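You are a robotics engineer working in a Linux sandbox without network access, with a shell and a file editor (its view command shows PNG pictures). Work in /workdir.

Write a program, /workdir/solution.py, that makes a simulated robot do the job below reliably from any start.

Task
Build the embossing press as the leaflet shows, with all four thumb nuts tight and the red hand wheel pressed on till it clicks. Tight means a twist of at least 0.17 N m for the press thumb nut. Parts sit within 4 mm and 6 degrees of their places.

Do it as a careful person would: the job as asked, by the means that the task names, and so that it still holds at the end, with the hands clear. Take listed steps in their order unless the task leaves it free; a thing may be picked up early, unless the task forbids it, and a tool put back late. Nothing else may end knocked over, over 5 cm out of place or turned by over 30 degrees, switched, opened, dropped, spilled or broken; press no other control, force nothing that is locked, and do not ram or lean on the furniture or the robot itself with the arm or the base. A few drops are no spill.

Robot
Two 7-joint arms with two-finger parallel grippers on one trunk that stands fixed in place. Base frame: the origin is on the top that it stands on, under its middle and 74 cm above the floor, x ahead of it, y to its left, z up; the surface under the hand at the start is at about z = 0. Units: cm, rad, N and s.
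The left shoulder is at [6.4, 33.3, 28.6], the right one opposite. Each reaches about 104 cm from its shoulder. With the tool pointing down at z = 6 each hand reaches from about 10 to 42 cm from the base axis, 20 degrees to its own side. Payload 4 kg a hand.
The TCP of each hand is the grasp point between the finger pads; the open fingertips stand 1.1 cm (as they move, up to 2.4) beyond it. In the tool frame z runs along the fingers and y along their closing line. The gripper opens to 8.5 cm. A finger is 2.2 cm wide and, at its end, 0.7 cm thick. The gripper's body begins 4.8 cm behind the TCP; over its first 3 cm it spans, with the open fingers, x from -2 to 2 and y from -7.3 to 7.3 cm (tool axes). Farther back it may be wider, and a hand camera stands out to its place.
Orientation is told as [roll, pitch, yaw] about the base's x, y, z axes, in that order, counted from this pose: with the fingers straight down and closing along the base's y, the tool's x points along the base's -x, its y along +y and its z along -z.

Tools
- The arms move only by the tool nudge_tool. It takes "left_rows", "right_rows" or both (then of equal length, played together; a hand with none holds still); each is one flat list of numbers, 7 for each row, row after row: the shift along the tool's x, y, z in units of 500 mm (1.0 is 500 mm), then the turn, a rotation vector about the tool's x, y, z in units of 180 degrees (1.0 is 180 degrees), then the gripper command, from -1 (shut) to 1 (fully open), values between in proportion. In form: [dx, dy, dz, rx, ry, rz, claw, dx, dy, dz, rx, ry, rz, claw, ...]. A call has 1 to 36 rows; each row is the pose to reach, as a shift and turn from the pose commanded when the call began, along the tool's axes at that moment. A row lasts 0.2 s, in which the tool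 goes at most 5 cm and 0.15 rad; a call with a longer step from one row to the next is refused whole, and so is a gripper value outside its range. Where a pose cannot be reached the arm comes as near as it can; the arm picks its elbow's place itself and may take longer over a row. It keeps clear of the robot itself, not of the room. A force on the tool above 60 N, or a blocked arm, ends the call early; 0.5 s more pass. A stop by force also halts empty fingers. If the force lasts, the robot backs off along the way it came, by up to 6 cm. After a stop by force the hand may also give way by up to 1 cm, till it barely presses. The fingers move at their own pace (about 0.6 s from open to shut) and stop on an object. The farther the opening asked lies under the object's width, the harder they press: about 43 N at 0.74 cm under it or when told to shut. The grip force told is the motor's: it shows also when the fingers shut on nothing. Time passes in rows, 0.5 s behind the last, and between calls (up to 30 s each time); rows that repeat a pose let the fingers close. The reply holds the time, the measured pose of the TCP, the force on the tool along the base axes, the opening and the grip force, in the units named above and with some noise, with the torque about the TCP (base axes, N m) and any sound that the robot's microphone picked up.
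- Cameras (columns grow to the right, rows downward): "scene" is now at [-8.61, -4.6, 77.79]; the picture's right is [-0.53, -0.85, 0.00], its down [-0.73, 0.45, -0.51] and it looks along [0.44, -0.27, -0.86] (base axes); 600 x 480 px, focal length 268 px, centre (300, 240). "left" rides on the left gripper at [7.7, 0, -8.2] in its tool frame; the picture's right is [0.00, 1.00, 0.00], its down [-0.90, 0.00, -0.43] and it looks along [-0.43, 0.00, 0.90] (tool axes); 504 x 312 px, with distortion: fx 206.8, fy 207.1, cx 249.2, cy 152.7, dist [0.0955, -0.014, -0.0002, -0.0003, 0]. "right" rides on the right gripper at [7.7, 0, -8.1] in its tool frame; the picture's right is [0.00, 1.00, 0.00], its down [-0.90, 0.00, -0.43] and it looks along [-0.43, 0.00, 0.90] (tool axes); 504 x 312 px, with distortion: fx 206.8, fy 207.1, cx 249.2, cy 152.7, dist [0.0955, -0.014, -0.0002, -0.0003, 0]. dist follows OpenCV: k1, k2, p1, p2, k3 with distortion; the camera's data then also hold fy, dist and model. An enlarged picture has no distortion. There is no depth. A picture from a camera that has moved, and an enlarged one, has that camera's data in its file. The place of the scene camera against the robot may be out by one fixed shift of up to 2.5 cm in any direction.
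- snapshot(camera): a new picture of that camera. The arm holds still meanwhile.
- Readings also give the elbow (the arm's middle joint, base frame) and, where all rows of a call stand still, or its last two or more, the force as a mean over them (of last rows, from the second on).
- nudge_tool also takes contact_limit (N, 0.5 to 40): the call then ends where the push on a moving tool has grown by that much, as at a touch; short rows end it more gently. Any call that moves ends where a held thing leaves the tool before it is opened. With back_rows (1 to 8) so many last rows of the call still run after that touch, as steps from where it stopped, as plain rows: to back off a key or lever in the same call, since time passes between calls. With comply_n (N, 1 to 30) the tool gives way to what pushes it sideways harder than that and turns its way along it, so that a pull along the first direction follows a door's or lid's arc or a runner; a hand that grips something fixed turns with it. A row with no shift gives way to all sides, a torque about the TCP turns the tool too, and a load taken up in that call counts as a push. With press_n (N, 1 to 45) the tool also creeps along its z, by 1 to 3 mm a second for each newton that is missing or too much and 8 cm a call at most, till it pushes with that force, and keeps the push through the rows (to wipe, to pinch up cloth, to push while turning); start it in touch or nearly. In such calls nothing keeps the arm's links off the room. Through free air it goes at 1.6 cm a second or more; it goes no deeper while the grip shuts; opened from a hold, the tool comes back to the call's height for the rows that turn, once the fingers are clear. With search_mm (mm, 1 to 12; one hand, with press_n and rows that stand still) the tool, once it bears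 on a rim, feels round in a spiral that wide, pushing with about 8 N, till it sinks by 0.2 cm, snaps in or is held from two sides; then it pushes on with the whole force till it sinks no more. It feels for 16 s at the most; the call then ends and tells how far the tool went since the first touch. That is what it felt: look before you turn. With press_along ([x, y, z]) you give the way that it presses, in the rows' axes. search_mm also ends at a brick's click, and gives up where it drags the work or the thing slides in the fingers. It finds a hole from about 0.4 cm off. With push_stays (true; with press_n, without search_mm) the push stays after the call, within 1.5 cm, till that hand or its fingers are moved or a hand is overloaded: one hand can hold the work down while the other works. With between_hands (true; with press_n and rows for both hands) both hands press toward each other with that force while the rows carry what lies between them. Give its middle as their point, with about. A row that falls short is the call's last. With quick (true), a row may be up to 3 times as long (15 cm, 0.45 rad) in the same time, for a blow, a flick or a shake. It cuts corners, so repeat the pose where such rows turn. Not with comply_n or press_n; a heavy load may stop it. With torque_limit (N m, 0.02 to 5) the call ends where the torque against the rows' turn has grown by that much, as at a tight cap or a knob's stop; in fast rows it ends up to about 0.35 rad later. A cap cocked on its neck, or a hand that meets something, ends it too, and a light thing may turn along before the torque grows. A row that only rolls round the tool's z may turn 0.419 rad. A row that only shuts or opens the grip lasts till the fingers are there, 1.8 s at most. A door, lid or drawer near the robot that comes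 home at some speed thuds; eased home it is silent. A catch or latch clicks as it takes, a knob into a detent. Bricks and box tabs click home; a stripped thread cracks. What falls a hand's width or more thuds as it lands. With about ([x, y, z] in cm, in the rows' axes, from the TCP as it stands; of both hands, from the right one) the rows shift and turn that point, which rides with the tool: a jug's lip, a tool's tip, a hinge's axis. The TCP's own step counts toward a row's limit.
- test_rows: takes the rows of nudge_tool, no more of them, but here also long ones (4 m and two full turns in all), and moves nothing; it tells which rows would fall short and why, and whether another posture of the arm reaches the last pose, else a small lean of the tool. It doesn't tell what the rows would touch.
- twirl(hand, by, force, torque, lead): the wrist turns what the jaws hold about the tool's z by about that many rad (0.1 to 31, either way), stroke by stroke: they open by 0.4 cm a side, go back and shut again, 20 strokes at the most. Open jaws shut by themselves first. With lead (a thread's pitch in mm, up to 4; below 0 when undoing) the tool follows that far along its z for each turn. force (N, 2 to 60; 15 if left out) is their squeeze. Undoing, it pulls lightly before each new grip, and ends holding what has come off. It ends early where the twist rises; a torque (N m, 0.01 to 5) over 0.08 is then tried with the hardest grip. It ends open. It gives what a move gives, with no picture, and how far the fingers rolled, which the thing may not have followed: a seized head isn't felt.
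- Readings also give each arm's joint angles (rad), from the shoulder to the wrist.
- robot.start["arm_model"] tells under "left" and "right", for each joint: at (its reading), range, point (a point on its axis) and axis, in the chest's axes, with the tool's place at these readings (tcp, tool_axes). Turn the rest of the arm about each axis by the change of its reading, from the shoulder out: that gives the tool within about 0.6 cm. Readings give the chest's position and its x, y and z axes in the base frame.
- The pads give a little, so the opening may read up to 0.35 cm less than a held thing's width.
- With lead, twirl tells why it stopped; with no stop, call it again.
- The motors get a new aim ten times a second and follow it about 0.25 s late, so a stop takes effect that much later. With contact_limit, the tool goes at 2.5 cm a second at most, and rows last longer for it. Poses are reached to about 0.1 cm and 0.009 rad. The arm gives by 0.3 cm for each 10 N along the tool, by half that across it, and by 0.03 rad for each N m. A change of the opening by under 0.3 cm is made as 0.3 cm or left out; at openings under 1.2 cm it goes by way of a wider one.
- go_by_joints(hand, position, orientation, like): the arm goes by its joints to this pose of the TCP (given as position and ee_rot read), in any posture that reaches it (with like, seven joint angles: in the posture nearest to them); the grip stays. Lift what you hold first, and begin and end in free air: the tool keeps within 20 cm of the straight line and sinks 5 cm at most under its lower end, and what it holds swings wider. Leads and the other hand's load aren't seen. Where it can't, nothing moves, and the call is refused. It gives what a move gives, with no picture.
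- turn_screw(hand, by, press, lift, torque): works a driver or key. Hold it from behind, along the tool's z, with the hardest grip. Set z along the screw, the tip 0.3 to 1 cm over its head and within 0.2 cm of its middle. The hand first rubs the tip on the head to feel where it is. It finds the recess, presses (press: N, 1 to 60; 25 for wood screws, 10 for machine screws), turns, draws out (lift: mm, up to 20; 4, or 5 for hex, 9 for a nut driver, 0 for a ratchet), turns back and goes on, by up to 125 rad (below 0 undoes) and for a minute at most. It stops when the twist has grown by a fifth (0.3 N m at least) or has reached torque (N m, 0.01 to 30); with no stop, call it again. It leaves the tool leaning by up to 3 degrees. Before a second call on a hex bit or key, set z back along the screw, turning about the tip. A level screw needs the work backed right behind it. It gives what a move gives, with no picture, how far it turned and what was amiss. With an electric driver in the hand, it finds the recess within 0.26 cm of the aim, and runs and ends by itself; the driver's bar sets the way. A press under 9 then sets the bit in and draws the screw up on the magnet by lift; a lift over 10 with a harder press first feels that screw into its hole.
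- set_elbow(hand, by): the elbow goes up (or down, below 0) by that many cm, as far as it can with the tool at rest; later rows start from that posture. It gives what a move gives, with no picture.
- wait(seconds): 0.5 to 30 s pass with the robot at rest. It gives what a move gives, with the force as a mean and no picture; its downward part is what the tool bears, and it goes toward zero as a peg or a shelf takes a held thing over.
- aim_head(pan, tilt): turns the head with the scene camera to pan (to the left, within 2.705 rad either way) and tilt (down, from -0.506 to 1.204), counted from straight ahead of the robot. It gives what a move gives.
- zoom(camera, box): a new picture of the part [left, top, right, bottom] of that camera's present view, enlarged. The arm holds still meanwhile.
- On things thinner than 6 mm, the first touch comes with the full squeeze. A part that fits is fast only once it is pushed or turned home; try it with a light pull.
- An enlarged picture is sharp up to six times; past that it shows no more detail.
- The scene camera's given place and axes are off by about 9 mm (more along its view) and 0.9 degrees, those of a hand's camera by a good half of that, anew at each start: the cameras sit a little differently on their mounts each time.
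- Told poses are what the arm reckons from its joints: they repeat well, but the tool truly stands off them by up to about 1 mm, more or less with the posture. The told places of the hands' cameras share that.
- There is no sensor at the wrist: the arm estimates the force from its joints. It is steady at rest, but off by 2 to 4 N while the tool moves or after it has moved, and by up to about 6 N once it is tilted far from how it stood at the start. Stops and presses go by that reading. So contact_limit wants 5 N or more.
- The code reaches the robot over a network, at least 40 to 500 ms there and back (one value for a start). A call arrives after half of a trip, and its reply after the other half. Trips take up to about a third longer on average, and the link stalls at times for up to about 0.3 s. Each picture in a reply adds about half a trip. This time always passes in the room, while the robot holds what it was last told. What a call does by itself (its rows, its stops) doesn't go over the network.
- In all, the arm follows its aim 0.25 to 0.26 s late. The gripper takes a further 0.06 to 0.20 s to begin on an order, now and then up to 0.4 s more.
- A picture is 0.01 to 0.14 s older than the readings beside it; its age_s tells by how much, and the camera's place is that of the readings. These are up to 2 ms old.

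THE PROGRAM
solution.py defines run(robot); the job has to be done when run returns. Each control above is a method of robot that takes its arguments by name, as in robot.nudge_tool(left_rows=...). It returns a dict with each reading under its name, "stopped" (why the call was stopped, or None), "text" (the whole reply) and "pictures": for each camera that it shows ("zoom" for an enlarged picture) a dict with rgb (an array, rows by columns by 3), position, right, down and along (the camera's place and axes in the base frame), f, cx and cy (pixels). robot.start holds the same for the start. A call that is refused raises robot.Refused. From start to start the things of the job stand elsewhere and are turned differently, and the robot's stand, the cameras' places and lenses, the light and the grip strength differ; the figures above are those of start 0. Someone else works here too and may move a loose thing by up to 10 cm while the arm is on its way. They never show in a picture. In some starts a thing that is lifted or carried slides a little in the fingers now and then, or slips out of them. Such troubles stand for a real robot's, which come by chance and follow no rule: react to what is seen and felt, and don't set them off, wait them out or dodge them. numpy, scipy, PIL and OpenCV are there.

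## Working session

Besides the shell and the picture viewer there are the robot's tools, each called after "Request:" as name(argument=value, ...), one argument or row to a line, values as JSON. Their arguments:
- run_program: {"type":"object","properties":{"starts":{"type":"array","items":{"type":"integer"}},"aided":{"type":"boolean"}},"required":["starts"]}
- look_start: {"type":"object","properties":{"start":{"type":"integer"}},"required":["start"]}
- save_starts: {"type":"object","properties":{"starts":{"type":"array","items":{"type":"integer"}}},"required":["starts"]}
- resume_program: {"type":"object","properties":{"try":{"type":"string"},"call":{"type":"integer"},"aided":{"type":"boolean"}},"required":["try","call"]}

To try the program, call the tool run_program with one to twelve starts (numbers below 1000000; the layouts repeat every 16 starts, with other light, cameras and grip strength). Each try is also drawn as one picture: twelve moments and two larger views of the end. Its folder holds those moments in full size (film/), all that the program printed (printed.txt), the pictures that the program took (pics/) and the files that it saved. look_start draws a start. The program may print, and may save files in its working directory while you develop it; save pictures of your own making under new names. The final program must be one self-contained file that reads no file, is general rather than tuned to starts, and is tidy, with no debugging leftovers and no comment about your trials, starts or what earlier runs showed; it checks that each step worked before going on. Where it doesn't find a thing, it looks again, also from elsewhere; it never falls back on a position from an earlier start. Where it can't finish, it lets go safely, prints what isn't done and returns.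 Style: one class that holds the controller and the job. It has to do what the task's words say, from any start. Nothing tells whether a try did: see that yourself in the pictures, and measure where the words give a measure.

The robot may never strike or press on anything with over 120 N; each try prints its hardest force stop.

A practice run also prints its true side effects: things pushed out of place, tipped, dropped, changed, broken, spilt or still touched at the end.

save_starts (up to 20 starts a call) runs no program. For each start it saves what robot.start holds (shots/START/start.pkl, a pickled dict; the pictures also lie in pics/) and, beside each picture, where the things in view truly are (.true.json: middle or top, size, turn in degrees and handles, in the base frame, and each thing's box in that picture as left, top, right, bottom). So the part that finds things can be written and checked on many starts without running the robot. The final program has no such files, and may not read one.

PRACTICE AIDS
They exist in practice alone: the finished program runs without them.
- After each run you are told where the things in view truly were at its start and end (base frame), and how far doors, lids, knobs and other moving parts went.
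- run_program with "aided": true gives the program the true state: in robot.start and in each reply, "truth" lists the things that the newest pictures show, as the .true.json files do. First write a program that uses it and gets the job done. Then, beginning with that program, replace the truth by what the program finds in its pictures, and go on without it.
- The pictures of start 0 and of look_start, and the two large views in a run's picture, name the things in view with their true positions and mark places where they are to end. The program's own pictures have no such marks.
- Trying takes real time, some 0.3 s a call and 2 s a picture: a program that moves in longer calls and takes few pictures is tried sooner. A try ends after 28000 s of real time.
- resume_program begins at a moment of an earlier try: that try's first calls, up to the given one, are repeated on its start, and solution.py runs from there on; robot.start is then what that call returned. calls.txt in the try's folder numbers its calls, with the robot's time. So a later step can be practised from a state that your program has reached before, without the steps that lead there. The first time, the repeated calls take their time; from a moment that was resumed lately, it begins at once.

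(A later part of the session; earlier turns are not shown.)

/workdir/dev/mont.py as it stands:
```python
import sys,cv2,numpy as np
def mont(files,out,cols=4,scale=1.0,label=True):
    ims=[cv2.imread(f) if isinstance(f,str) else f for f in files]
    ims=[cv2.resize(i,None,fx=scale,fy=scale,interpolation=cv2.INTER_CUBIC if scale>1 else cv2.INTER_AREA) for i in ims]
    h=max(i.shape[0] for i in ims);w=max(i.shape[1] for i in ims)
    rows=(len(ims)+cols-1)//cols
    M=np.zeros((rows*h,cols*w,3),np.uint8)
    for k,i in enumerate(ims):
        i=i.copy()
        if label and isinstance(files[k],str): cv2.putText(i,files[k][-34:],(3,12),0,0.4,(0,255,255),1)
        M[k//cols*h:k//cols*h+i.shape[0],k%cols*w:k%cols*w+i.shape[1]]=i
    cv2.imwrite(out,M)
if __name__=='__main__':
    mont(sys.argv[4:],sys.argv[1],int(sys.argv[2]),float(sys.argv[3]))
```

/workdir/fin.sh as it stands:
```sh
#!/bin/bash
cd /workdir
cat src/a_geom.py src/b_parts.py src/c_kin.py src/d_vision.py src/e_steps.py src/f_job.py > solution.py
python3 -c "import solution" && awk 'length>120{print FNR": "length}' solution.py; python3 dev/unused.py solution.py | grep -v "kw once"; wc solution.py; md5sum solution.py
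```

```bash
cd /workdir/runs; for s in 125 133 131; do echo "=== $s"; awk '/Setback/{n=14} n>0{print; n--}' 047_start$s/log.txt | grep -v "===\|spare\|  plan\|track press\| find " | cut -c1-150 | head -42; done; grep -c "lower .* False" 047_*/log.txt | tr '\n' ' '; grep -h "lower .* False" 047_*/log.txt | cut -c13-; grep -h "^.* end cpu" 047_*/log.txt | cut -c13-26 | tr '\n' ' '
```

```text
=== 125
 379 1161.7 PRINT Setback: the nut slipped out of the fingers.
 387 1173.1   examine nut [23.96 -2.88 12.2 -0.  0.13] -> [23.06 -4.65 0.35 0.09 0. ] trust 1.09 ev 139
 387 1173.1 found nut [ 23.06 -4.65  0.6 172.1  0. ]
 390 1188.6   recheck nut trust [0.94] score 0.94 [ 0.01 -0.06 -0. ]
 398 1203.7 PRINT Setback: the jaws missed the nut.
 405 1216.6   examine nut [ 23.06 -4.59  0.6 172.1  0. ] -> [ 18.32 -1.84  0.72 -37.23 17.2 ] trust 0.86 ev 182
 405 1216.6 found nut [ 18.32  -1.84  0.81 -122.29  17.2 ]
 409 1233.8   recheck nut trust [0.6] score 0.60 [0. 0. 0.]
 409 1233.8 PRINT Setback: the nut is not where it was.
 416 1246.5   examine nut [ 18.32  -1.84  0.81 -122.29  17.2 ] -> [ 18.5  -1.37  0.52 -167.69  5.68] trust 0.85 ev 158
 416 1246.5 found nut [18.5 -1.37 0.67 49.08 5.68]
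 420 1260.6   recheck nut trust [0.67] score 0.48 [ 0.03 -0.03 -0. ]
 426 1272.0 take nut 2.39 (2.35) lean 5.53 radial 33.80
 428 1276.1 carry by joints
 431 1283.7   track nut trust 1.08 sup [0.81 0.81 0.81] [-0.04 -0.02 -0.01 0.  -0.  0. ]
 435 1291.7 lower nut True 0 0.62
 438 1294.8   track nut trust 0.88 sup [0.33 0.66 0.76] [ 0.02 -0.04 0.51 0.  -0.  0. ]
 448 1370.7 # twirl | fingers rolled: 15.533 / strokes: 6
 458 1504.3 PRINT Setback: the nut is not where it was.
 465 1519.4   examine nut [18.49 -1.46 0.6 -0.  0. ] -> [ 15.4  -2.77  1.  -48.78 65.96] trust 0.37 ev -144
 474 1540.3   examine nut [21.68 -9.64 0.4  0.  0. ] -> [21.61 -9.52 0.47 -0.38 0. ] trust 1.00 ev 359
 474 1540.3 found nut [ 21.61  -9.52  0.6 -172.42  0. ]
 478 1553.5   recheck nut trust [0.95] score 0.95 [-0.09 0.06 0. ]
 484 1565.0 take nut 2.23 (2.35) lean 0.40 radial 28.18
 487 1573.0   track nut trust 1.14 sup [0.85 0.85] [ 0.04 0.04 0.  0.  -0.  0. ]
 491 1580.4 lower nut True 0 0.59
 494 1583.4   track nut trust 0.88 sup [0.27 0.66 0.73] [-0.01 -0.03 0.53 0.  -0.  0. ]
 504 1657.7 # twirl | fingers rolled: 15.01 / strokes: 6
=== 133
 167  419.8 PRINT Setback: the bed slipped out of the fingers.
 175  438.7   examine bed [ 30.34 -19.43  8.5  82.58  0.28] -> [ 29.37 -17.75  1.35 88.45  0. ] trust 0.98 ev 909
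 175  438.7 found bed [ 29.37 -17.75  1.4  88.45  0. ]
 178  466.1   recheck bed trust [1.03 0.27 0.56 0.24] score 1.03 [ 0.01 -0.1 -0. ]
 184  478.2 take bed 5.59 (5.6) lean 11.63 radial 22.87
 188  491.9   track bed trust 1.07 sup [0.91] [-0.  -0.03 -0.02 0.  -0.  -0. ]
 192  497.7   track bed trust 0.92 sup [0.93] [ 0.01 -0.01 -0.01 0.  -0.  0. ]
 196  504.5 lower bed True 0 0.04
 332  777.9 PRINT Setback: the jaws missed the nut.
 339  795.0   examine nut [31.66 -3.22 0.6  0.  0. ] -> [ 34.58  -6.59  0.55 -142.15  2.45] trust 0.95 ev 243
 339  795.0 found nut [ 34.58 -6.59  0.63 157.57  2.45]
 343  819.0   recheck nut trust [0.87] score 0.84 [ 0.1 -0.02 -0. ]
 346  827.6 PRINT Setback: the fingers met something on the way to the nut.
 353  844.1   examine nut [ 34.49 -6.53  0.63 157.57  2.45] -> [ 34.59 -6.56  0.54 157.34  2.45] trust 1.01 ev 377
 353  844.1 found nut [ 34.59 -6.56  0.63 157.34  2.45]
 357  864.6   recheck nut trust [0.81] score 0.75 [ 0.09 0.  -0. ]
 363  875.7 take nut 2.39 (2.35) lean 2.59 radial 38.99
 366  883.6   track nut trust 1.08 sup [0.82 0.81 0.81] [0.01 0.  0.  0.  0.  0. ]
 370  891.1 lower nut True 0 0.63
 373  893.6   track nut trust 0.83 sup [0.3 0.63 0.68] [-0.01 -0.07 0.36 -0.  -0.  -0. ]
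 383  971.9 # twirl | fingers rolled: 17.977 / strokes: 6
 385 1045.0 # twirl | fingers rolled: 16.057 / strokes: 6
=== 131
 168  389.3 PRINT Setback: the bed slipped out of the fingers.
 176  407.2   examine bed [ 32.75 -21.91  2.97 91.41  0.11] -> [ 32.62 -21.82  1.41 91.28  0. ] trust 1.02 ev 1144
 176  407.2 found bed [ 32.62 -21.82  1.4  91.28  0. ]
 179  425.9   recheck bed trust [1.02 0.28 0.56 0.42] score 1.02 [-0.04 -0.05 -0. ]
 185  436.6 take bed 5.60 (5.6) lean 11.23 radial 22.93
 187  441.2 carry by joints
 190  458.2   track bed trust 1.15 sup [0.97] [-0.06 0.02 -0.  0.  -0.  0. ]
 194  463.1   track bed trust 1.11 sup [0.98] [-0. 0. 0. 0. 0. 0.]
047_start125/log.txt:2 047_start126/log.txt:2 047_start127/log.txt:1 047_start128/log.txt:2 047_start129/log.txt:1 047_start130/log.txt:1 047_start131/log.txt:2 047_start132/log.txt:2 047_start133/log.txt:1 047_start134/log.txt:1 047_start135/log.txt:2 047_start136/log.txt:2 lower frame False 1 9.16 1.16
lower frame False 1 9.17 1.19
lower frame False 1 11.14 3.12
lower top plate False 1 2.39 0.16
lower frame False 1 9.17 1.13
lower frame False 1 9.14 1.11
lower frame False 1 9.18 1.21
lower frame False 1 9.17 1.13
lower frame False 1 9.07 1.06
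lower frame False 1 9.16 1.12
lower frame False 1 9.15 1.12
lower frame False 1 9.19 1.22
lower frame False 1 11.18 3.17
lower frame False 1 9.14 1.14
lower frame False 1 11.12 9.10
lower frame False 1 9.15 1.12
lower frame False 1 9.13 1.14
lower frame False 1 9.14 1.17
lower frame False 1 11.08 3.08
end cpu 78 [ 3 end cpu 72 [ 3 end cpu 65 [ 3 end cpu 97 [ 3 end cpu 70 [ 3 end cpu 70 [ 3 end cpu 67 [ 3 end cpu 103 [4 end cpu 92 [ 3 end cpu 82 [ 3 end cpu 125 [  end cpu 118 [  
```

```bash
cd /workdir; ./fin.sh; cp solution.py final_v2.py; diff final_v1.py solution.py | grep '^>' | cut -c1-130; grep -n "open(\|pickle\|trace\|CONFIG\|truth\|^class \|print(" solution.py; grep -n "#" solution.py | grep -v "# -----"
```

```text
unused def __init__
['PressBuilder']
 1828 11434 93547 solution.py
59b3c788de2c6a613c6e2dba01d2c19d  solution.py
> def track(views, part, T, spread, about=None, blockers=(), wider=()):
>     """Fits a part close to where it was; a pose from a wider range has to fit better by that range's lead."""
>     mark = best.support
>     for scope, lead in [(spread, 1.05), *(wider or [(4 * np.array(spread), 1.23)])]:
>         if lead * mark < 0.92:
>             if fit.support > lead * mark:
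>                 best, mark = fit, fit.support / lead
>     "die": grip(4.8, 0.25, -0.05, ALONG_X, [(0, -0.35), (0, 0.35)], LEANS[:3], play=0.9),
>          seat("die", shift(z=4.8) @ POCKET, 0.4, home=0.32),
> def half_turns(name, T):
>     """The poses of a part turned over, or end for end, in its place; they are easily mistaken for T."""
>     heights = KINDS[name].shape.corners[:, 2]
>     middle = shift(z=(heights.min() + heights.max()) / 2)
>     return [T @ middle @ turn(axis, np.pi) @ inv(middle) for axis in (X, Y, Z)]
> 
> 
> def height_in(name, T, place):
>     """How high a part at T stands over a place; infinite unless it stands squarely over it."""
>     aside, height, angle = misfit(name, T, place)
>     reach = np.abs(KINDS[name].shape.corners[:, :2]).max()
>     return height if aside < 0.5 and angle < min(0.1, 0.25 / reach) else np.inf
> 
> 
> RIM_HEIGHT = 1.6
> HEADROOM = 1.8
>         """How much higher each tool pose must be for the hand and its part, which may sag, to pass over everything."""
>         hand, part = hand_shape(OPEN).points[::5], apply(self.held.in_hand, KINDS[self.held.name].shape.points[::3])
>         sag = np.r_[np.zeros(len(hand)), 0.2 * np.abs(part[:, 0])]
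>         points = np.r_[hand, part] @ poses[:, :3, :3].transpose(0, 2, 1) + poses[:, None, :3, 3]
>         return (ground + HEADROOM + sag - points[..., 2]).max(axis=1)
>         lowest = corners[:, 2].min()
>         levels = [lowest, 0.4] if lowest > 1 else [lowest]
>                              self.sightings(thing, view, levels, lambda p: apart(p, middle) < 3.5)[:5]]
>         if thing is not self.press:
>             flipped = [fit_pose(views, part, T, (0.3, 0.3, 0.3, 0.02, 0.02, 0.02), blockers=blockers)
>                        for T in half_turns(thing.name, best.pose)]
>             best = max([best] + [fit for fit in flipped if fit.evidence > best.evidence + 30],
>                        key=lambda fit: fit.evidence)
>             best.pose = max(best.pose, half_turns("die", best.pose)[0], key=lambda T: star_evidence(views, T))
>             fallen_untouched = self.station is None and settled(thing.name, fit.pose)[2, 2] < 0.9
>             return fit.evidence * likely * 0.8 ** tries * (0.25 if fallen_untouched else 1)
>         self.press.lost = fit.support < 0.62
>         pivoted, slid = (0.1, 0.06, 0.1, 0.005, 0.12, 0.005), (0.6, 0.06, 0.6, 0.005, 0.12, 0.005)
>                     self.around(thing), [(pivoted, 1.12), (slid, 1.23)])
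>             self.press.lost = True
>         height = height_in(thing.name, fit.pose, thing.pose)
>         if fit.trust < 0.55 or abs(height) > thing.seat.home + 0.35:
>             floor = min(apply(place, KINDS[thing.name].shape.corners)[:, 2].min(), 1.4) - 0.1
>             top = max(top, ROD_TOP + HEADROOM - target.pose[2, 3] - KINDS[target.name].shape.corners[:, 2].min())
>             if -0.5 < height_in(thing.name, thing.pose, place) < target.home + 0.1:
964:class PressBuilder:
1806:                print(f"Setback: {setback}.")
1824:        print("Not done: " + ", ".join(title for title, _ in todo) + "." if todo else "The press is built.")
217:# The press frame has its origin under the middle of the base, the label toward -y and the wheel toward +x.
812:# Other ways to hold a part that has fallen or lies hemmed in: the closing axis, the width, where the pads can sit.
```

Request:
run_program(
  starts=[137,138,139,140,141,142,143,144,145,146,147,148],
  aided=false,
)

```text
start 137: the program ran to its end; ended at 1850 s after 510 calls; force stops 0; side effects: none; picture: runs/048_start137/film.png
truly, at the start (base frame, cm): embossing press base middle [20.5, -39.2, 6.3], turned -14.0 degrees; teal side frame middle [19.4, -65.3, 5.0], turned 92.0 degrees; orange pressure block middle [22.1, -57.7, 1.7], turned 92.0 degrees; steel roller middle [28.8, -62.9, 2.4], turned 108.0 degrees; black drive roller middle [36.3, -62.6, 2.4], turned -98.0 degrees; white press bed middle [33.8, -19.1, 1.9], turned 98.0 degrees; brass star die middle [38.3, -11.2, 1.6], turned 98.0 degrees; teal top plate middle [19.5, -17.7, 2.1], turned 98.0 degrees; press thumb nut middle [16.5, -6.7, 1.3], turned 98.0 degrees; press thumb nut middle [22.2,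 -5.9, 1.3], turned 98.0 degrees; press thumb nut middle [28.0, -5.2, 1.3], turned 98.0 degrees; press thumb nut middle [33.7, -4.4, 1.3], turned 98.0 degrees; red hand wheel middle [29.8, -11.6, 1.7], turned 98.0 degrees; press bed tray middle [28.4, -13.0, 0.8], turned 98.0 degrees; press roller tray middle [27.8, -63.0, 0.9], turned 92.0 degrees; roller handle middle [6.0, -13.9, 2.5], turned 90.0 degrees
truly, at the end (base frame, cm): embossing press base middle [35.6, -39.3, 6.3], turned -101.0 degrees; teal side frame middle [34.7, -43.3, 5.8], turned 79.0 degrees; orange pressure block middle [34.7, -43.2, 9.0], turned 78.0 degrees; teal side frame middle [36.4, -35.2, 5.8], turned 79.0 degrees; steel roller middle [35.5, -39.3, 3.3], turned -12.0 degrees; white press bed middle [35.6, -39.2, 5.3], turned -101.0 degrees; brass star die middle [30.6, -38.2, 5.5], turned 79.0 degrees; teal top plate middle [35.5, -39.2, 11.6], turned 79.0 degrees; press thumb nut middle [38.9, -35.7, 11.6], turned 1.0 degrees; press thumb nut middle [32.2, -42.8, 11.6], turned -2.0 degrees; press thumb nut middle [33.8, -34.7, 11.6], turned 29.0 degrees; press thumb nut middle [37.3, -43.8, 11.6], turned 7.0 degrees; red hand wheel middle [34.2, -45.7, 7.3], turned 168.0 degrees; press roller tray middle [27.8, -63.0, 0.9], turned 92.0 degrees; press bed tray middle [28.4, -13.0, 0.8], turned 98.0 degrees; iron type holder middle [6.0, -64.0, 1.1], turned 90.0 degrees
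The press is built.

start 138: the program ran to its end; ended at 1814 s after 531 calls; force stops 0; side effects: none; picture: runs/048_start138/film.png
truly, at the start (base frame, cm): embossing press base middle [19.7, -40.4, 6.3], turned 0.0 degrees; teal side frame middle [21.5, -73.9, 5.0], turned 86.0 degrees; orange pressure block middle [19.8, -60.8, 1.7], turned 86.0 degrees; teal side frame middle [21.8, -68.4, 5.0], turned 86.0 degrees; orange pressure block middle [25.3, -61.1, 1.7], turned 86.0 degrees; steel roller middle [31.4, -67.0, 2.4], turned 102.0 degrees; black drive roller middle [38.9, -67.4, 2.4], turned -103.0 degrees; white press bed middle [31.5, -20.6, 1.9], turned 85.0 degrees; brass star die middle [37.6, -13.8, 1.6], turned 85.0 degrees; teal top plate middle [17.8, -16.1, 2.1], turned 85.0 degrees; press thumb nut middle [17.3, -4.7, 1.3], turned 85.0 degrees; press thumb nut middle [23.1, -5.2, 1.3], turned 85.0 degrees; press thumb nut middle [28.9, -5.7, 1.3], turned 85.0 degrees; press thumb nut middle [34.7, -6.2, 1.3], turned 85.0 degrees; red hand wheel middle [29.2, -12.4, 1.7], turned 85.0 degrees; press roller tray middle [30.4, -67.0, 0.9], turned 86.0 degrees
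truly, at the end (base frame, cm): embossing press base middle [34.8, -42.2, 6.3], turned -107.0 degrees; teal side frame middle [33.7, -46.2, 5.8], turned 73.0 degrees; orange pressure block middle [33.7, -46.2, 9.0], turned 73.0 degrees; teal side frame middle [36.0, -38.4, 5.8], turned 73.0 degrees; steel roller middle [34.9, -42.4, 3.3], turned 163.0 degrees; white press bed middle [34.8, -42.2, 5.3], turned -107.0 degrees; brass star die middle [30.0, -40.8, 5.5], turned 73.0 degrees; teal top plate middle [34.8, -42.3, 11.6], turned 73.0 degrees; press thumb nut middle [38.5, -39.1, 11.6], turned -20.0 degrees; press thumb nut middle [31.2, -45.4, 11.6], turned -21.0 degrees; press thumb nut middle [36.1, -46.9, 11.6], turned -12.0 degrees; press thumb nut middle [33.5, -37.6, 11.6], turned 27.0 degrees; red hand wheel middle [32.9, -48.6, 7.3], turned 163.0 degrees; press roller tray middle [30.5, -67.0, 0.9], turned 87.0 degrees; press bed tray middle [27.6, -13.4, 0.8], turned 85.0 degrees; iron type holder middle [6.0, -64.0, 1.1], turned 90.0 degrees
The press is built.

start 139: the program ran to its end; ended at 1857 s after 568 calls; force stops 0; side effects: none; picture: runs/048_start139/film.png
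truly, at the start (base frame, cm): embossing press base middle [23.9, -36.4, 6.3], turned 126.0 degrees; teal side frame middle [21.1, -73.2, 5.0], turned 88.0 degrees; orange pressure block middle [19.1, -60.1, 1.7], turned 88.0 degrees; teal side frame middle [21.3, -67.7, 5.0], turned 88.0 degrees; orange pressure block middle [24.6, -60.3, 1.7], turned 88.0 degrees; steel roller middle [30.9, -66.1, 2.4], turned 104.0 degrees; black drive roller middle [38.4, -66.2, 2.4], turned -102.0 degrees; white press bed middle [31.3, -18.1, 1.9], turned 92.0 degrees; brass star die middle [36.6, -10.7, 1.6], turned 92.0 degrees; teal top plate middle [17.2, -15.2, 2.1], turned 92.0 degrees; press thumb nut middle [15.4, -4.0, 1.3], turned 92.0 degrees; press thumb nut middle [21.2, -3.8, 1.3], turned 92.0 degrees; press thumb nut middle [27.0, -3.6, 1.3], turned 92.0 degrees; press thumb nut middle [32.8, -3.5, 1.3], turned 92.0 degrees; red hand wheel middle [28.1, -10.2, 1.7], turned 92.0 degrees; iron type holder middle [6.0, -64.0, 1.1], turned 90.0 degrees
truly, at the end (base frame, cm): embossing press base middle [35.8, -36.2, 6.3], turned -96.0 degrees; teal side frame middle [35.4, -40.3, 5.8], turned 84.0 degrees; orange pressure block middle [35.4, -40.2, 9.0], turned 84.0 degrees; teal side frame middle [36.3, -32.1, 5.8], turned 84.0 degrees; steel roller middle [35.8, -36.2, 3.3], turned -6.0 degrees; white press bed middle [35.7, -36.2, 5.3], turned -96.0 degrees; brass star die middle [30.6, -35.7, 5.5], turned 84.0 degrees; teal top plate middle [35.7, -36.3, 11.6], turned 84.0 degrees; press thumb nut middle [38.8, -32.4, 11.6], turned 5.0 degrees; press thumb nut middle [32.8, -40.0, 11.6], turned 3.0 degrees; press thumb nut middle [37.9, -40.6, 11.6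], turned 9.0 degrees; press thumb nut middle [33.6, -31.9, 11.6], turned 17.0 degrees; red hand wheel middle [35.1, -42.7, 7.3], turned 174.0 degrees; press roller tray middle [29.8, -66.0, 0.9], turned 88.0 degrees; press bed tray middle [26.6, -11.5, 0.8], turned 92.0 degrees; iron type holder middle [6.0, -64.0, 1.1], turned 90.0 degrees
Setback: the jaws missed the nut.
The press is built.

start 140: the program ran to its end; ended at 1597 s after 491 calls; force stops 0; side effects: none; picture: runs/048_start140/film.png
truly, at the start (base frame, cm): embossing press base middle [24.7, -39.9, 6.3], turned 32.0 degrees; teal side frame middle [19.7, -73.7, 5.0], turned 88.0 degrees; orange pressure block middle [17.6, -60.6, 1.7], turned 88.0 degrees; teal side frame middle [19.9, -68.2, 5.0], turned 88.0 degrees; orange pressure block middle [23.1, -60.8, 1.7], turned 88.0 degrees; steel roller middle [29.4, -66.5, 2.4], turned 104.0 degrees; black drive roller middle [36.9, -66.6, 2.4], turned -101.0 degrees; white press bed middle [31.1, -20.7, 1.9], turned 83.0 degrees; brass star die middle [37.5, -14.2, 1.6], turned 83.0 degrees; teal top plate middle [17.6, -15.7, 2.1], turned 83.0 degrees; press thumb nut middle [17.6, -4.3, 1.3], turned 83.0 degrees; press thumb nut middle [23.3, -5.0, 1.3], turned 83.0 degrees; press thumb nut middle [29.1, -5.8, 1.3], turned 83.0 degrees; press thumb nut middle [34.8, -6.5, 1.3], turned 83.0 degrees; red hand wheel middle [29.1, -12.4, 1.7], turned 83.0 degrees; press roller tray middle [28.4, -66.4, 0.9], turned 88.0 degrees
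truly, at the end (base frame, cm): embossing press base middle [34.7, -42.0, 6.3], turned -107.0 degrees; teal side frame middle [33.5, -45.9, 5.8], turned 73.0 degrees; orange pressure block middle [33.6, -45.9, 9.0], turned 73.0 degrees; teal side frame middle [36.0, -38.0, 5.8], turned 73.0 degrees; steel roller middle [34.7, -42.0, 3.3], turned -17.0 degrees; white press bed middle [34.6, -41.9, 5.3], turned -107.0 degrees; brass star die middle [29.7, -40.4, 5.5], turned 73.0 degrees; teal top plate middle [34.8, -42.0, 11.6], turned 73.0 degrees; press thumb nut middle [38.4, -38.8, 11.6], turned -23.0 degrees; press thumb nut middle [31.0, -45.1, 11.6], turned -22.0 degrees; press thumb nut middle [36.0, -46.7, 11.6], turned -16.0 degrees; press thumb nut middle [33.4, -37.3, 11.6], turned 13.0 degrees; red hand wheel middle [32.8, -48.2, 7.3], turned 163.0 degrees; press roller tray middle [28.4, -66.4, 0.9], turned 88.0 degrees; press bed tray middle [27.5, -13.4, 0.8], turned 83.0 degrees; iron type holder middle [6.0, -64.0, 1.1], turned 90.0 degrees
The press is built.

start 141: the program ran to its end; ended at 1583 s after 468 calls; force stops 0; side effects: none; picture: runs/048_start141/film.png
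truly, at the start (base frame, cm): embossing press base middle [24.3, -38.6, 6.3], turned -90.0 degrees; teal side frame middle [19.3, -71.3, 5.0], turned 83.0 degrees; orange pressure block middle [18.5, -58.1, 1.7], turned 83.0 degrees; teal side frame middle [20.0, -65.9, 5.0], turned 83.0 degrees; orange pressure block middle [23.9, -58.8, 1.7], turned 83.0 degrees; steel roller middle [29.7, -65.1, 2.4], turned 99.0 degrees; black drive roller middle [37.1, -65.9, 2.4], turned -107.0 degrees; white press bed middle [29.8, -19.4, 1.9], turned 76.0 degrees; brass star die middle [36.9, -13.7, 1.6], turned 76.0 degrees; teal top plate middle [17.0, -12.7, 2.1], turned 76.0 degrees; press thumb nut middle [18.4, -1.4, 1.3], turned 76.0 degrees; press thumb nut middle [24.0, -2.8, 1.3], turned 76.0 degrees; press thumb nut middle [29.6, -4.3, 1.3], turned 76.0 degrees; press thumb nut middle [35.2, -5.7, 1.3], turned 76.0 degrees; red hand wheel middle [28.9, -10.9, 1.7], turned 76.0 degrees; press roller tray middle [28.7, -64.9, 0.9], turned 83.0 degrees
truly, at the end (base frame, cm): embossing press base middle [35.3, -40.6, 6.3], turned -104.0 degrees; teal side frame middle [34.3, -44.6, 5.8], turned 76.0 degrees; orange pressure block middle [34.3, -44.6, 9.0], turned 76.0 degrees; teal side frame middle [36.3, -36.7, 5.8], turned 76.0 degrees; steel roller middle [35.3, -40.7, 3.3], turned 166.0 degrees; white press bed middle [35.3, -40.5, 5.3], turned -104.0 degrees; brass star die middle [30.3, -39.3, 5.5], turned 76.0 degrees; teal top plate middle [35.3, -40.6, 11.6], turned 76.0 degrees; press thumb nut middle [38.9, -37.3, 11.6], turned -36.0 degrees; press thumb nut middle [31.8, -44.0, 11.6], turned -20.0 degrees; press thumb nut middle [36.9, -45.2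, 11.6], turned -11.0 degrees; press thumb nut middle [33.8, -36.0, 11.6], turned 9.0 degrees; red hand wheel middle [33.7, -47.0, 7.3], turned 166.0 degrees; press roller tray middle [28.7, -64.9, 0.9], turned 83.0 degrees; press bed tray middle [27.1, -11.7, 0.8], turned 76.0 degrees; iron type holder middle [6.0, -64.0, 1.1], turned 90.0 degrees
The press is built.

start 142: the program ran to its end; ended at 1736 s after 553 calls; force stops 0; side effects: none; picture: runs/048_start142/film.png
truly, at the start (base frame, cm): embossing press base middle [23.7, -31.1, 6.3], turned 165.0 degrees; teal side frame middle [25.9, -66.6, 5.0], turned 97.0 degrees; orange pressure block middle [21.9, -54.0, 1.7], turned 97.0 degrees; teal side frame middle [25.3, -61.1, 5.0], turned 97.0 degrees; orange pressure block middle [27.4, -53.3, 1.7], turned 97.0 degrees; steel roller middle [34.5, -58.0, 2.4], turned 112.0 degrees; black drive roller middle [41.9, -57.1, 2.4], turned -93.0 degrees; white press bed middle [39.8, -10.0, 1.9], turned 94.0 degrees; brass star die middle [44.7, -2.3, 1.6], turned 94.0 degrees; teal top plate middle [25.6, -7.7, 2.1], turned 94.0 degrees; press thumb nut middle [23.3, 3.5, 1.3], turned 94.0 degrees; press thumb nut middle [29.0, 3.9, 1.3], turned 94.0 degrees; press thumb nut middle [34.8, 4.3, 1.3], turned 94.0 degrees; press thumb nut middle [40.6, 4.7, 1.3], turned 94.0 degrees; red hand wheel middle [36.2, -2.2, 1.7], turned 94.0 degrees; press bed tray middle [34.8, -3.5, 0.8], turned 94.0 degrees
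truly, at the end (base frame, cm): embossing press base middle [35.8, -27.6, 6.3], turned -80.0 degrees; teal side frame middle [36.4, -31.6, 5.8], turned 100.0 degrees; orange pressure block middle [36.4, -31.6, 9.0], turned 100.0 degrees; teal side frame middle [35.1, -23.5, 5.8], turned 100.0 degrees; steel roller middle [35.7, -27.6, 3.3], turned 10.0 degrees; white press bed middle [35.6, -27.6, 5.3], turned -80.0 degrees; brass star die middle [30.6, -28.4, 5.5], turned 100.0 degrees; teal top plate middle [35.8, -27.5, 11.6], turned 100.0 degrees; press thumb nut middle [33.9, -32.1, 11.6], turned 14.0 degrees; press thumb nut middle [32.5, -24.0, 11.6], turned 17.0 degrees; press thumb nut middle [39.1, -31.2, 11.6], turned 12.0 degrees; press thumb nut middle [37.7, -23.1, 11.6], turned 49.0 degrees; red hand wheel middle [36.8, -34.0, 7.3], turned -170.0 degrees; press bed tray middle [34.8, -3.5, 0.8], turned 94.0 degrees; press roller tray middle [33.4, -58.2, 0.9], turned 97.0 degrees; roller handle middle [11.0, -8.9, 2.5], turned 90.0 degrees
The press is built.

start 143: the program ran to its end; ended at 1899 s after 529 calls; force stops 0; side effects: none; picture: runs/048_start143/film.png
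truly, at the start (base frame, cm): embossing press base middle [32.1, -32.0, 6.3], turned -154.0 degrees; teal side frame middle [24.7, -61.4, 5.0], turned 91.0 degrees; orange pressure block middle [27.6, -53.8, 1.7], turned 91.0 degrees; steel roller middle [34.1, -59.2, 2.4], turned 106.0 degrees; black drive roller middle [41.6, -59.0, 2.4], turned -99.0 degrees; white press bed middle [37.3, -12.3, 1.9], turned 95.0 degrees; brass star die middle [42.1, -4.6, 1.6], turned 95.0 degrees; teal top plate middle [23.0, -10.3, 2.1], turned 95.0 degrees; press thumb nut middle [20.5, 0.8, 1.3], turned 95.0 degrees; press thumb nut middle [26.3, 1.3, 1.3], turned 95.0 degrees; press thumb nut middle [32.0, 1.9, 1.3], turned 95.0 degrees; press thumb nut middle [37.8, 2.4, 1.3], turned 95.0 degrees; red hand wheel middle [33.5, -4.6, 1.7], turned 95.0 degrees; press roller tray middle [33.1, -59.3, 0.9], turned 91.0 degrees; press bed tray middle [32.2, -6.0, 0.8], turned 95.0 degrees; iron type holder middle [11.0, -59.0, 1.1], turned 90.0 degrees
truly, at the end (base frame, cm): embossing press base middle [36.1, -31.7, 6.3], turned -88.0 degrees; teal side frame middle [36.2, -35.8, 5.8], turned 92.0 degrees; orange pressure block middle [36.1, -35.7, 9.0], turned 92.0 degrees; teal side frame middle [36.0, -27.6, 5.8], turned 92.0 degrees; steel roller middle [36.1, -31.7, 3.3], turned -179.0 degrees; white press bed middle [35.8, -31.7, 5.3], turned -88.0 degrees; brass star die middle [30.8, -31.9, 5.5], turned 92.0 degrees; teal top plate middle [36.1, -31.7, 11.6], turned 92.0 degrees; press thumb nut middle [38.5, -27.5, 11.6], turned 8.0 degrees; press thumb nut middle [33.6, -35.9, 11.6], turned 11.0 degrees; press thumb nut middle [33.3, -27.7, 11.6], turned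 46.0 degrees; press thumb nut middle [38.8, -35.7, 11.6], turned 15.0 degrees; red hand wheel middle [36.2, -38.3, 7.3], turned -179.0 degrees; press roller tray middle [33.1, -59.3, 0.9], turned 91.0 degrees; press bed tray middle [32.2, -6.0, 0.8], turned 95.0 degrees; roller handle middle [11.0, -8.9, 2.5], turned 90.0 degrees
The press is built.

start 144: the program ran to its end; ended at 1841 s after 512 calls; force stops 0; side effects: none; picture: runs/048_start144/film.png
truly, at the start (base frame, cm): embossing press base middle [24.4, -40.5, 6.3], turned 169.0 degrees; teal side frame middle [21.2, -74.0, 5.0], turned 95.0 degrees; orange pressure block middle [17.6, -61.3, 1.7], turned 95.0 degrees; teal side frame middle [20.8, -68.5, 5.0], turned 95.0 degrees; orange pressure block middle [23.1, -60.8, 1.7], turned 95.0 degrees; steel roller middle [30.0, -65.7, 2.4], turned 111.0 degrees; black drive roller middle [37.5, -64.9, 2.4], turned -95.0 degrees; white press bed middle [30.6, -17.4, 1.9], turned 81.0 degrees; brass star die middle [37.1, -11.0, 1.6], turned 81.0 degrees; teal top plate middle [17.3, -12.0, 2.1], turned 81.0 degrees; press thumb nut middle [17.5, -0.6, 1.3], turned 81.0 degrees; press thumb nut middle [23.2, -1.5, 1.3], turned 81.0 degrees; press thumb nut middle [29.0, -2.3, 1.3], turned 81.0 degrees; press thumb nut middle [34.7, -3.2, 1.3], turned 81.0 degrees; red hand wheel middle [28.8, -9.0, 1.7], turned 81.0 degrees; press roller tray middle [29.0, -65.8, 0.9], turned 95.0 degrees
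truly, at the end (base frame, cm): embossing press base middle [35.4, -40.7, 6.3], turned -104.0 degrees; teal side frame middle [34.4, -44.7, 5.8], turned 76.0 degrees; orange pressure block middle [34.4, -44.7, 9.0], turned 76.0 degrees; teal side frame middle [36.4, -36.7, 5.8], turned 76.0 degrees; steel roller middle [35.3, -40.7, 3.3], turned -14.0 degrees; white press bed middle [35.4, -40.6, 5.3], turned -104.0 degrees; brass star die middle [30.4, -39.4, 5.5], turned 76.0 degrees; teal top plate middle [35.4, -40.7, 11.6], turned 76.0 degrees; press thumb nut middle [38.9, -37.3, 11.6], turned -19.0 degrees; press thumb nut middle [31.8, -44.0, 11.6], turned -22.0 degrees; press thumb nut middle [36.9, -45.3, 11.6], turned -12.0 degrees; press thumb nut middle [33.9, -36.1, 11.6], turned 19.0 degrees; red hand wheel middle [33.8, -47.1, 7.3], turned 166.0 degrees; press roller tray middle [29.0, -65.8, 0.9], turned 95.0 degrees; press bed tray middle [27.2, -9.9, 0.8], turned 81.0 degrees; iron type holder middle [6.0, -64.0, 1.1], turned 90.0 degrees
Setback: the jaws missed the nut.
The press is built.

start 145: the program ran to its end; ended at 1698 s after 481 calls; force stops 0; side effects: none; picture: runs/048_start145/film.png
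truly, at the start (base frame, cm): embossing press base middle [24.5, -36.4, 6.3], turned 22.0 degrees; teal side frame middle [21.6, -72.8, 5.0], turned 91.0 degrees; orange pressure block middle [18.9, -59.8, 1.7], turned 91.0 degrees; teal side frame middle [21.5, -67.3, 5.0], turned 91.0 degrees; orange pressure block middle [24.4, -59.7, 1.7], turned 91.0 degrees; steel roller middle [31.0, -65.1, 2.4], turned 107.0 degrees; black drive roller middle [38.5, -64.9, 2.4], turned -99.0 degrees; white press bed middle [28.9, -16.5, 1.9], turned 89.0 degrees; brass star die middle [34.5, -9.3, 1.6], turned 89.0 degrees; teal top plate middle [14.9, -13.0, 2.1], turned 89.0 degrees; press thumb nut middle [13.6, -1.7, 1.3], turned 89.0 degrees; press thumb nut middle [19.4, -1.8, 1.3], turned 89.0 degrees; press thumb nut middle [25.2, -1.9, 1.3], turned 89.0 degrees; press thumb nut middle [31.0, -1.9, 1.3], turned 89.0 degrees; red hand wheel middle [26.0, -8.5, 1.7], turned 89.0 degrees; press roller tray middle [30.0, -65.1, 0.9], turned 91.0 degrees
truly, at the end (base frame, cm): embossing press base middle [35.4, -38.3, 6.3], turned -100.0 degrees; teal side frame middle [34.8, -42.3, 5.8], turned 80.0 degrees; orange pressure block middle [34.8, -42.3, 9.0], turned 80.0 degrees; teal side frame middle [36.2, -34.2, 5.8], turned 80.0 degrees; steel roller middle [35.5, -38.3, 3.3], turned 170.0 degrees; white press bed middle [35.5, -38.2, 5.3], turned -100.0 degrees; brass star die middle [30.5, -37.4, 5.5], turned 80.0 degrees; teal top plate middle [35.5, -38.2, 11.6], turned 80.0 degrees; press thumb nut middle [38.7, -34.7, 11.6], turned -6.0 degrees; press thumb nut middle [32.2, -41.9, 11.6], turned -35.0 degrees; press thumb nut middle [37.3, -42.7,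 11.6], turned -10.0 degrees; press thumb nut middle [33.6, -33.8, 11.6], turned 18.0 degrees; red hand wheel middle [34.3, -44.7, 7.3], turned 170.0 degrees; press roller tray middle [30.0, -65.1, 0.9], turned 91.0 degrees; press bed tray middle [24.5, -9.7, 0.8], turned 89.0 degrees; iron type holder middle [6.0, -64.0, 1.1], turned 90.0 degrees
The press is built.

start 146: the program ran to its end; ended at 1879 s after 570 calls; force stops 0; side effects: none; picture: runs/048_start146/film.png
truly, at the start (base frame, cm): embossing press base middle [27.7, -37.7, 6.3], turned -103.0 degrees; teal side frame middle [19.3, -70.4, 5.0], turned 87.0 degrees; orange pressure block middle [23.0, -57.6, 1.7], turned 87.0 degrees; steel roller middle [29.2, -63.5, 2.4], turned 102.0 degrees; black drive roller middle [36.7, -63.8, 2.4], turned -103.0 degrees; white press bed middle [33.3, -16.0, 1.9], turned 87.0 degrees; brass star die middle [39.2, -8.9, 1.6], turned 87.0 degrees; teal top plate middle [19.5, -12.1, 2.1], turned 87.0 degrees; press thumb nut middle [18.5, -0.7, 1.3], turned 87.0 degrees; press thumb nut middle [24.3, -1.0, 1.3], turned 87.0 degrees; press thumb nut middle [30.1, -1.2, 1.3], turned 87.0 degrees; press thumb nut middle [35.9, -1.5, 1.3], turned 87.0 degrees; red hand wheel middle [30.7, -7.9, 1.7], turned 87.0 degrees; press roller tray middle [28.2, -63.4, 0.9], turned 87.0 degrees; press bed tray middle [29.2, -9.0, 0.8], turned 87.0 degrees; iron type holder middle [6.0, -64.0, 1.1], turned 90.0 degrees
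truly, at the end (base frame, cm): embossing press base middle [35.7, -37.4, 6.3], turned -98.0 degrees; teal side frame middle [35.2, -41.4, 5.8], turned 82.0 degrees; orange pressure block middle [35.2, -41.4, 9.0], turned 82.0 degrees; teal side frame middle [36.3, -33.3, 5.8], turned 82.0 degrees; steel roller middle [35.7, -37.3, 3.3], turned -8.0 degrees; white press bed middle [35.8, -37.3, 5.3], turned -98.0 degrees; brass star die middle [30.8, -36.6, 5.5], turned 82.0 degrees; teal top plate middle [35.7, -37.3, 11.6], turned 82.0 degrees; press thumb nut middle [38.9, -33.7, 11.6], turned -5.0 degrees; press thumb nut middle [37.7, -41.8, 11.6], turned -22.0 degrees; press thumb nut middle [32.6, -41.1, 11.6], turned 2.0 degrees; press thumb nut middle [33.7, -32.9, 11.6], turned 27.0 degrees; red hand wheel middle [34.8, -43.9, 7.3], turned 172.0 degrees; press roller tray middle [28.2, -63.4, 0.9], turned 87.0 degrees; press bed tray middle [29.1, -9.3, 0.8], turned 87.0 degrees; iron type holder middle [6.0, -64.0, 1.1], turned 90.0 degrees
Setback: the jaws missed the nut.
Setback: the nut is not where it was.
Setback: the nut is not where it was.
Setback: the nut or the press was not seen.
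The press is built.

start 147: the program ran to its end; ended at 1877 s after 516 calls; force stops 0; side effects: none; picture: runs/048_start147/film.png
truly, at the start (base frame, cm): embossing press base middle [26.6, -41.2, 6.3], turned 107.0 degrees; teal side frame middle [21.6, -72.5, 5.0], turned 90.0 degrees; orange pressure block middle [19.0, -59.5, 1.7], turned 90.0 degrees; teal side frame middle [21.5, -67.0, 5.0], turned 90.0 degrees; orange pressure block middle [24.5, -59.5, 1.7], turned 90.0 degrees; steel roller middle [31.0, -65.0, 2.4], turned 106.0 degrees; black drive roller middle [38.5, -64.8, 2.4], turned -100.0 degrees; white press bed middle [32.7, -21.9, 1.9], turned 91.0 degrees; brass star die middle [38.0, -14.5, 1.6], turned 91.0 degrees; teal top plate middle [18.6, -18.9, 2.1], turned 91.0 degrees; press thumb nut middle [16.9, -7.7, 1.3], turned 91.0 degrees; press thumb nut middle [22.7, -7.5, 1.3], turned 91.0 degrees; press thumb nut middle [28.5, -7.4, 1.3], turned 91.0 degrees; press thumb nut middle [34.3, -7.3, 1.3], turned 91.0 degrees; red hand wheel middle [29.5, -14.0, 1.7], turned 91.0 degrees; press roller tray middle [30.0, -65.0, 0.9], turned 90.0 degrees
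truly, at the end (base frame, cm): embossing press base middle [35.6, -40.9, 6.3], turned -106.0 degrees; teal side frame middle [34.6, -44.8, 5.8], turned 74.0 degrees; orange pressure block middle [34.6, -44.8, 9.0], turned 74.0 degrees; teal side frame middle [36.7, -36.9, 5.8], turned 74.0 degrees; steel roller middle [35.6, -40.9, 3.3], turned -15.0 degrees; white press bed middle [35.6, -40.9, 5.3], turned -105.0 degrees; brass star die middle [30.7, -39.6, 5.5], turned 75.0 degrees; teal top plate middle [35.6, -40.9, 11.6], turned 75.0 degrees; press thumb nut middle [39.3, -37.7, 11.6], turned -42.0 degrees; press thumb nut middle [32.0, -44.1, 11.6], turned -6.0 degrees; press thumb nut middle [37.0, -45.6, 11.6], turned 1.0 degrees; press thumb nut middle [34.2, -36.3, 11.6], turned 31.0 degrees; red hand wheel middle [33.9, -47.2, 7.3], turned 164.0 degrees; press roller tray middle [30.1, -65.0, 0.9], turned 90.0 degrees; press bed tray middle [28.0, -15.2, 0.8], turned 91.0 degrees; iron type holder middle [6.0, -64.0, 1.1], turned 90.0 degrees
Setback: the die was not seen in its seat.
The press is built.

start 148: the program ran to its end; ended at 1649 s after 453 calls; force stops 0; side effects: none; picture: runs/048_start148/film.png
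truly, at the start (base frame, cm): embossing press base middle [43.8, 25.0, 6.3], turned 83.0 degrees; teal side frame middle [12.5, 5.1, 5.0], turned 42.0 degrees; orange pressure block middle [20.5, 15.6, 1.7], turned 42.0 degrees; teal side frame middle [16.6, 8.7, 5.0], turned 42.0 degrees; orange pressure block middle [24.2, 11.5, 1.7], turned 42.0 degrees; steel roller middle [24.4, 3.0, 2.4], turned 57.0 degrees; black drive roller middle [29.4, -2.6, 2.4], turned -148.0 degrees; white press bed middle [61.3, 37.9, 1.9], turned 47.0 degrees; brass star die middle [70.3, 39.5, 1.6], turned 47.0 degrees; teal top plate middle [53.2, 49.8, 2.1], turned 47.0 degrees; press thumb nut middle [59.8, 59.1, 1.3], turned 47.0 degrees; press thumb nut middle [64.1, 55.2, 1.3], turned 47.0 degrees; press thumb nut middle [68.3, 51.2, 1.3], turned 47.0 degrees; press thumb nut middle [72.6, 47.3, 1.3], turned 47.0 degrees; red hand wheel middle [64.5, 45.8, 1.7], turned 47.0 degrees; roller handle middle [43.9, 56.6, 2.5], turned 45.0 degrees
truly, at the end (base frame, cm): embossing press base middle [43.8, 24.8, 6.3], turned 82.0 degrees; teal side frame middle [44.4, 28.9, 5.8], turned 82.0 degrees; orange pressure block middle [44.4, 28.9, 9.0], turned 82.0 degrees; teal side frame middle [43.2, 20.7, 5.8], turned 82.0 degrees; orange pressure block middle [43.2, 20.7, 9.0], turned 82.0 degrees; steel roller middle [43.8, 24.8, 3.3], turned 172.0 degrees; black drive roller middle [43.9, 25.8, 7.3], turned -8.0 degrees; white press bed middle [43.7, 24.8, 5.3], turned 82.0 degrees; brass star die middle [48.7, 24.1, 5.5], turned -98.0 degrees; teal top plate middle [43.8, 24.8, 11.6], turned 82.0 degrees; press thumb nut middle [40.6, 21.1, 11.6], turned -25.0 degrees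; press thumb nut middle [41.8, 29.2, 11.6], turned -7.0 degrees; press thumb nut middle [46.9, 28.5, 11.6], turned 12.0 degrees; press thumb nut middle [45.8, 20.4, 11.6], turned -7.0 degrees; red hand wheel middle [44.7, 31.3, 7.3], turned 172.0 degrees; roller handle middle [43.9, 56.6, 2.5], turned 45.0 degrees
The press is built.
```

```bash
cd /workdir; head -2 dev/t038.txt; cat dev/check.py; cat dev/seen.py; ls runs/048_start146; md5sum solution.py
```

```text
97|35.4 -38.4 -101|34.7 -42.4 36.3 -34.3|34.7 -42.4|35.4 -38.4|35.6 -38.3|30.6 -37.4|35.4 -38.3|38.8 -34.8 32.1 -41.9 37.2 -42.9 33.7 -33.8|34.2 -44.8
98|35.7 -38.6 -101|34.9 -42.7 36.4 -34.5|34.9 -42.6|35.6 -38.6|35.6 -38.5|30.6 -37.6|35.7 -38.6|39.0 -35.1 32.4 -42.2 37.5 -43.1 33.9 -34.1|34.5 -45.0
import numpy as np,sys
# start: base(x,y,yaw) | frames | blocks | steel | bed | die | top | nuts | wheel   (x,y only; heights checked by eye)
def check(s,base,frames,blocks,steel,bed,die,top,nuts,wheel):
    a=np.radians(base[2]); R=np.array([[np.cos(a),np.sin(a)],[-np.sin(a),np.cos(a)]])
    f=lambda p:(np.array(p,float).reshape(-1,2)-base[:2])@R.T
    e=lambda p,q,ab=False:np.linalg.norm((np.abs(f(p)) if ab else f(p))-q,axis=1).max()*10
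    print(s,'mm off: frame %.1f block %.1f steel %.1f bed %.1f die %.1f top %.1f nuts %.1f | wheel at'%(e(frames,(4.1,0),1),e(blocks,(4.1,0),1),e(steel,(0,0)),e(bed,(0,0)),e(die,(0,-5.05)),e(top,(0,0)),e(nuts,(4.1,2.6),1)),f(wheel).round(2)[0])
for l in open(sys.argv[1]):
    s,*g=l.split('|'); check(s,*[np.array(x.split(),float) for x in g])
# for each run: the last picture before the top plate is taken (both blocks, die), picked as the last close look with two orange blobs
import sys,glob,cv2,numpy as np,json
from mont import mont
ims=[]
for run in sys.argv[1:]:
    calls=[l.split() for l in open(f'/workdir/runs/{run}/calls.txt')]
    zs=[int(c[0]) for c in calls if c[3]=='zoom']; tw=next(int(c[0]) for c in calls if c[3]=='twirl')
    fs=sorted(glob.glob(f'/workdir/runs/{run}/pics/*_zoom.png'),key=lambda f:int(f.split('/')[-1][:-9]))
    fs=[f for f,z in zip(fs,zs) if z<tw][-16:]; best=None
    for f in fs:
        im=cv2.imread(f); b,g,r=np.log(im.astype(float)+8).transpose(2,0,1)
        o=((r-g>0.5)&(g-b>0.25)&(r>4.2)).astype(np.uint8); n,_,st,c=cv2.connectedComponentsWithStats(cv2.morphologyEx(o,cv2.MORPH_OPEN,np.ones((3,3))))
        a=np.sort(st[1:,4])[::-1]; teal=((g-r)>0.2).mean()
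        if len(a)>1 and a[1]>40 and teal>0.02: best=im
    im=cv2.imread(fs[-8]) if best is None else best
    cv2.putText(im,run,(3,16),0,0.6,(0,255,255),2); ims.append(im)
mont(ims,'m.png',4,0.7)
calls.txt
film
film.png
pics
printed.txt
solution.py
59b3c788de2c6a613c6e2dba01d2c19d  solution.py
```

```bash
cd /workdir; cat > dev/t048.txt <<'E'
137|35.6 -39.3 -101|34.7 -43.3 36.4 -35.2|34.7 -43.2|35.5 -39.3|35.6 -39.2|30.6 -38.2|35.5 -39.2|38.9 -35.7 32.2 -42.8 33.8 -34.7 37.3 -43.8|34.2 -45.7
138|34.8 -42.2 -107|33.7 -46.2 36.0 -38.4|33.7 -46.2|34.9 -42.4|34.8 -42.2|30.0 -40.8|34.8 -42.3|38.5 -39.1 31.2 -45.4 36.1 -46.9 33.5 -37.6|32.9 -48.6
139|35.8 -36.2 -96|35.4 -40.3 36.3 -32.1|35.4 -40.2|35.8 -36.2|35.7 -36.2|30.6 -35.7|35.7 -36.3|38.8 -32.4 32.8 -40.0 37.9 -40.6 33.6 -31.9|35.1 -42.7
140|34.7 -42.0 -107|33.5 -45.9 36.0 -38.0|33.6 -45.9|34.7 -42.0|34.6 -41.9|29.7 -40.4|34.8 -42.0|38.4 -38.8 31.0 -45.1 36.0 -46.7 33.4 -37.3|32.8 -48.2
141|35.3 -40.6 -104|34.3 -44.6 36.3 -36.7|34.3 -44.6|35.3 -40.7|35.3 -40.5|30.3 -39.3|35.3 -40.6|38.9 -37.3 31.8 -44.0 36.9 -45.2 33.8 -36.0|33.7 -47.0
142|35.8 -27.6 -80|36.4 -31.6 35.1 -23.5|36.4 -31.6|35.7 -27.6|35.6 -27.6|30.6 -28.4|35.8 -27.5|33.9 -32.1 32.5 -24.0 39.1 -31.2 37.7 -23.1|36.8 -34.0
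143|36.1 -31.7 -88|36.2 -35.8 36.0 -27.6|36.1 -35.7|36.1 -31.7|35.8 -31.7|30.8 -31.9|36.1 -31.7|38.5 -27.5 33.6 -35.9 33.3 -27.7 38.8 -35.7|36.2 -38.3
144|35.4 -40.7 -104|34.4 -44.7 36.4 -36.7|34.4 -44.7|35.3 -40.7|35.4 -40.6|30.4 -39.4|35.4 -40.7|38.9 -37.3 31.8 -44.0 36.9 -45.3 33.9 -36.1|33.8 -47.1
145|35.4 -38.3 -100|34.8 -42.3 36.2 -34.2|34.8 -42.3|35.5 -38.3|35.5 -38.2|30.5 -37.4|35.5 -38.2|38.7 -34.7 32.2 -41.9 37.3 -42.7 33.6 -33.8|34.3 -44.7
146|35.7 -37.4 -98|35.2 -41.4 36.3 -33.3|35.2 -41.4|35.7 -37.3|35.8 -37.3|30.8 -36.6|35.7 -37.3|38.9 -33.7 37.7 -41.8 32.6 -41.1 33.7 -32.9|34.8 -43.9
147|35.6 -40.9 -106|34.6 -44.8 36.7 -36.9|34.6 -44.8|35.6 -40.9|35.6 -40.9|30.7 -39.6|35.6 -40.9|39.3 -37.7 32.0 -44.1 37.0 -45.6 34.2 -36.3|33.9 -47.2
148|43.8 24.8 82|44.4 28.9 43.2 20.7|44.4 28.9 43.2 20.7|43.8 24.8|43.7 24.8|48.7 24.1|43.8 24.8|40.6 21.1 41.8 29.2 46.9 28.5 45.8 20.4|44.7 31.3
E
python3 dev/check.py dev/t048.txt; cd dev; python3 seen.py $(for s in $(seq 137 148); do echo 048_start$s; done)
```

```text
137 mm off: frame 1.2 block 1.7 steel 1.0 bed 1.0 die 1.4 top 1.4 nuts 0.8 | wheel at [ 6.55 -0.15]
138 mm off: frame 1.3 block 1.3 steel 2.2 bed 0.0 die 0.8 top 1.0 nuts 0.9 | wheel at [6.68 0.05]
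139 mm off: frame 0.7 block 0.8 steel 0.0 bed 1.0 die 1.8 top 1.4 nuts 0.8 | wheel at [ 6.54 -0.02]
140 mm off: frame 1.3 block 1.0 steel 0.0 bed 1.4 die 2.1 top 1.0 nuts 0.6 | wheel at [ 6.48 -0.  ]
141 mm off: frame 0.8 block 0.2 steel 1.0 bed 1.0 die 1.3 top 0.0 nuts 1.0 | wheel at [ 6.6 -0. ]
142 mm off: frame 1.2 block 1.2 steel 1.0 bed 2.0 die 2.4 top 1.0 nuts 0.5 | wheel at [ 6.48 -0.13]
143 mm off: frame 0.4 block 1.7 steel 0.0 bed 3.0 die 2.5 top 0.0 nuts 0.6 | wheel at [ 6.6  -0.13]
144 mm off: frame 0.2 block 0.2 steel 1.0 bed 1.0 die 1.3 top 0.0 nuts 1.0 | wheel at [ 6.6 -0. ]
145 mm off: frame 1.2 block 1.2 steel 1.0 bed 1.4 die 0.8 top 1.4 nuts 1.0 | wheel at [6.49 0.03]
146 mm off: frame 0.9 block 0.9 steel 1.0 bed 1.4 die 1.4 top 1.0 nuts 0.8 | wheel at [6.56 0.01]
147 mm off: frame 1.4 block 1.4 steel 0.0 bed 0.0 die 1.0 top 0.0 nuts 0.7 | wheel at [6.52 0.1 ]
148 mm off: frame 0.5 block 0.5 steel 0.0 bed 1.0 die 1.0 top 0.0 nuts 0.5 | wheel at [6.56 0.01]
```

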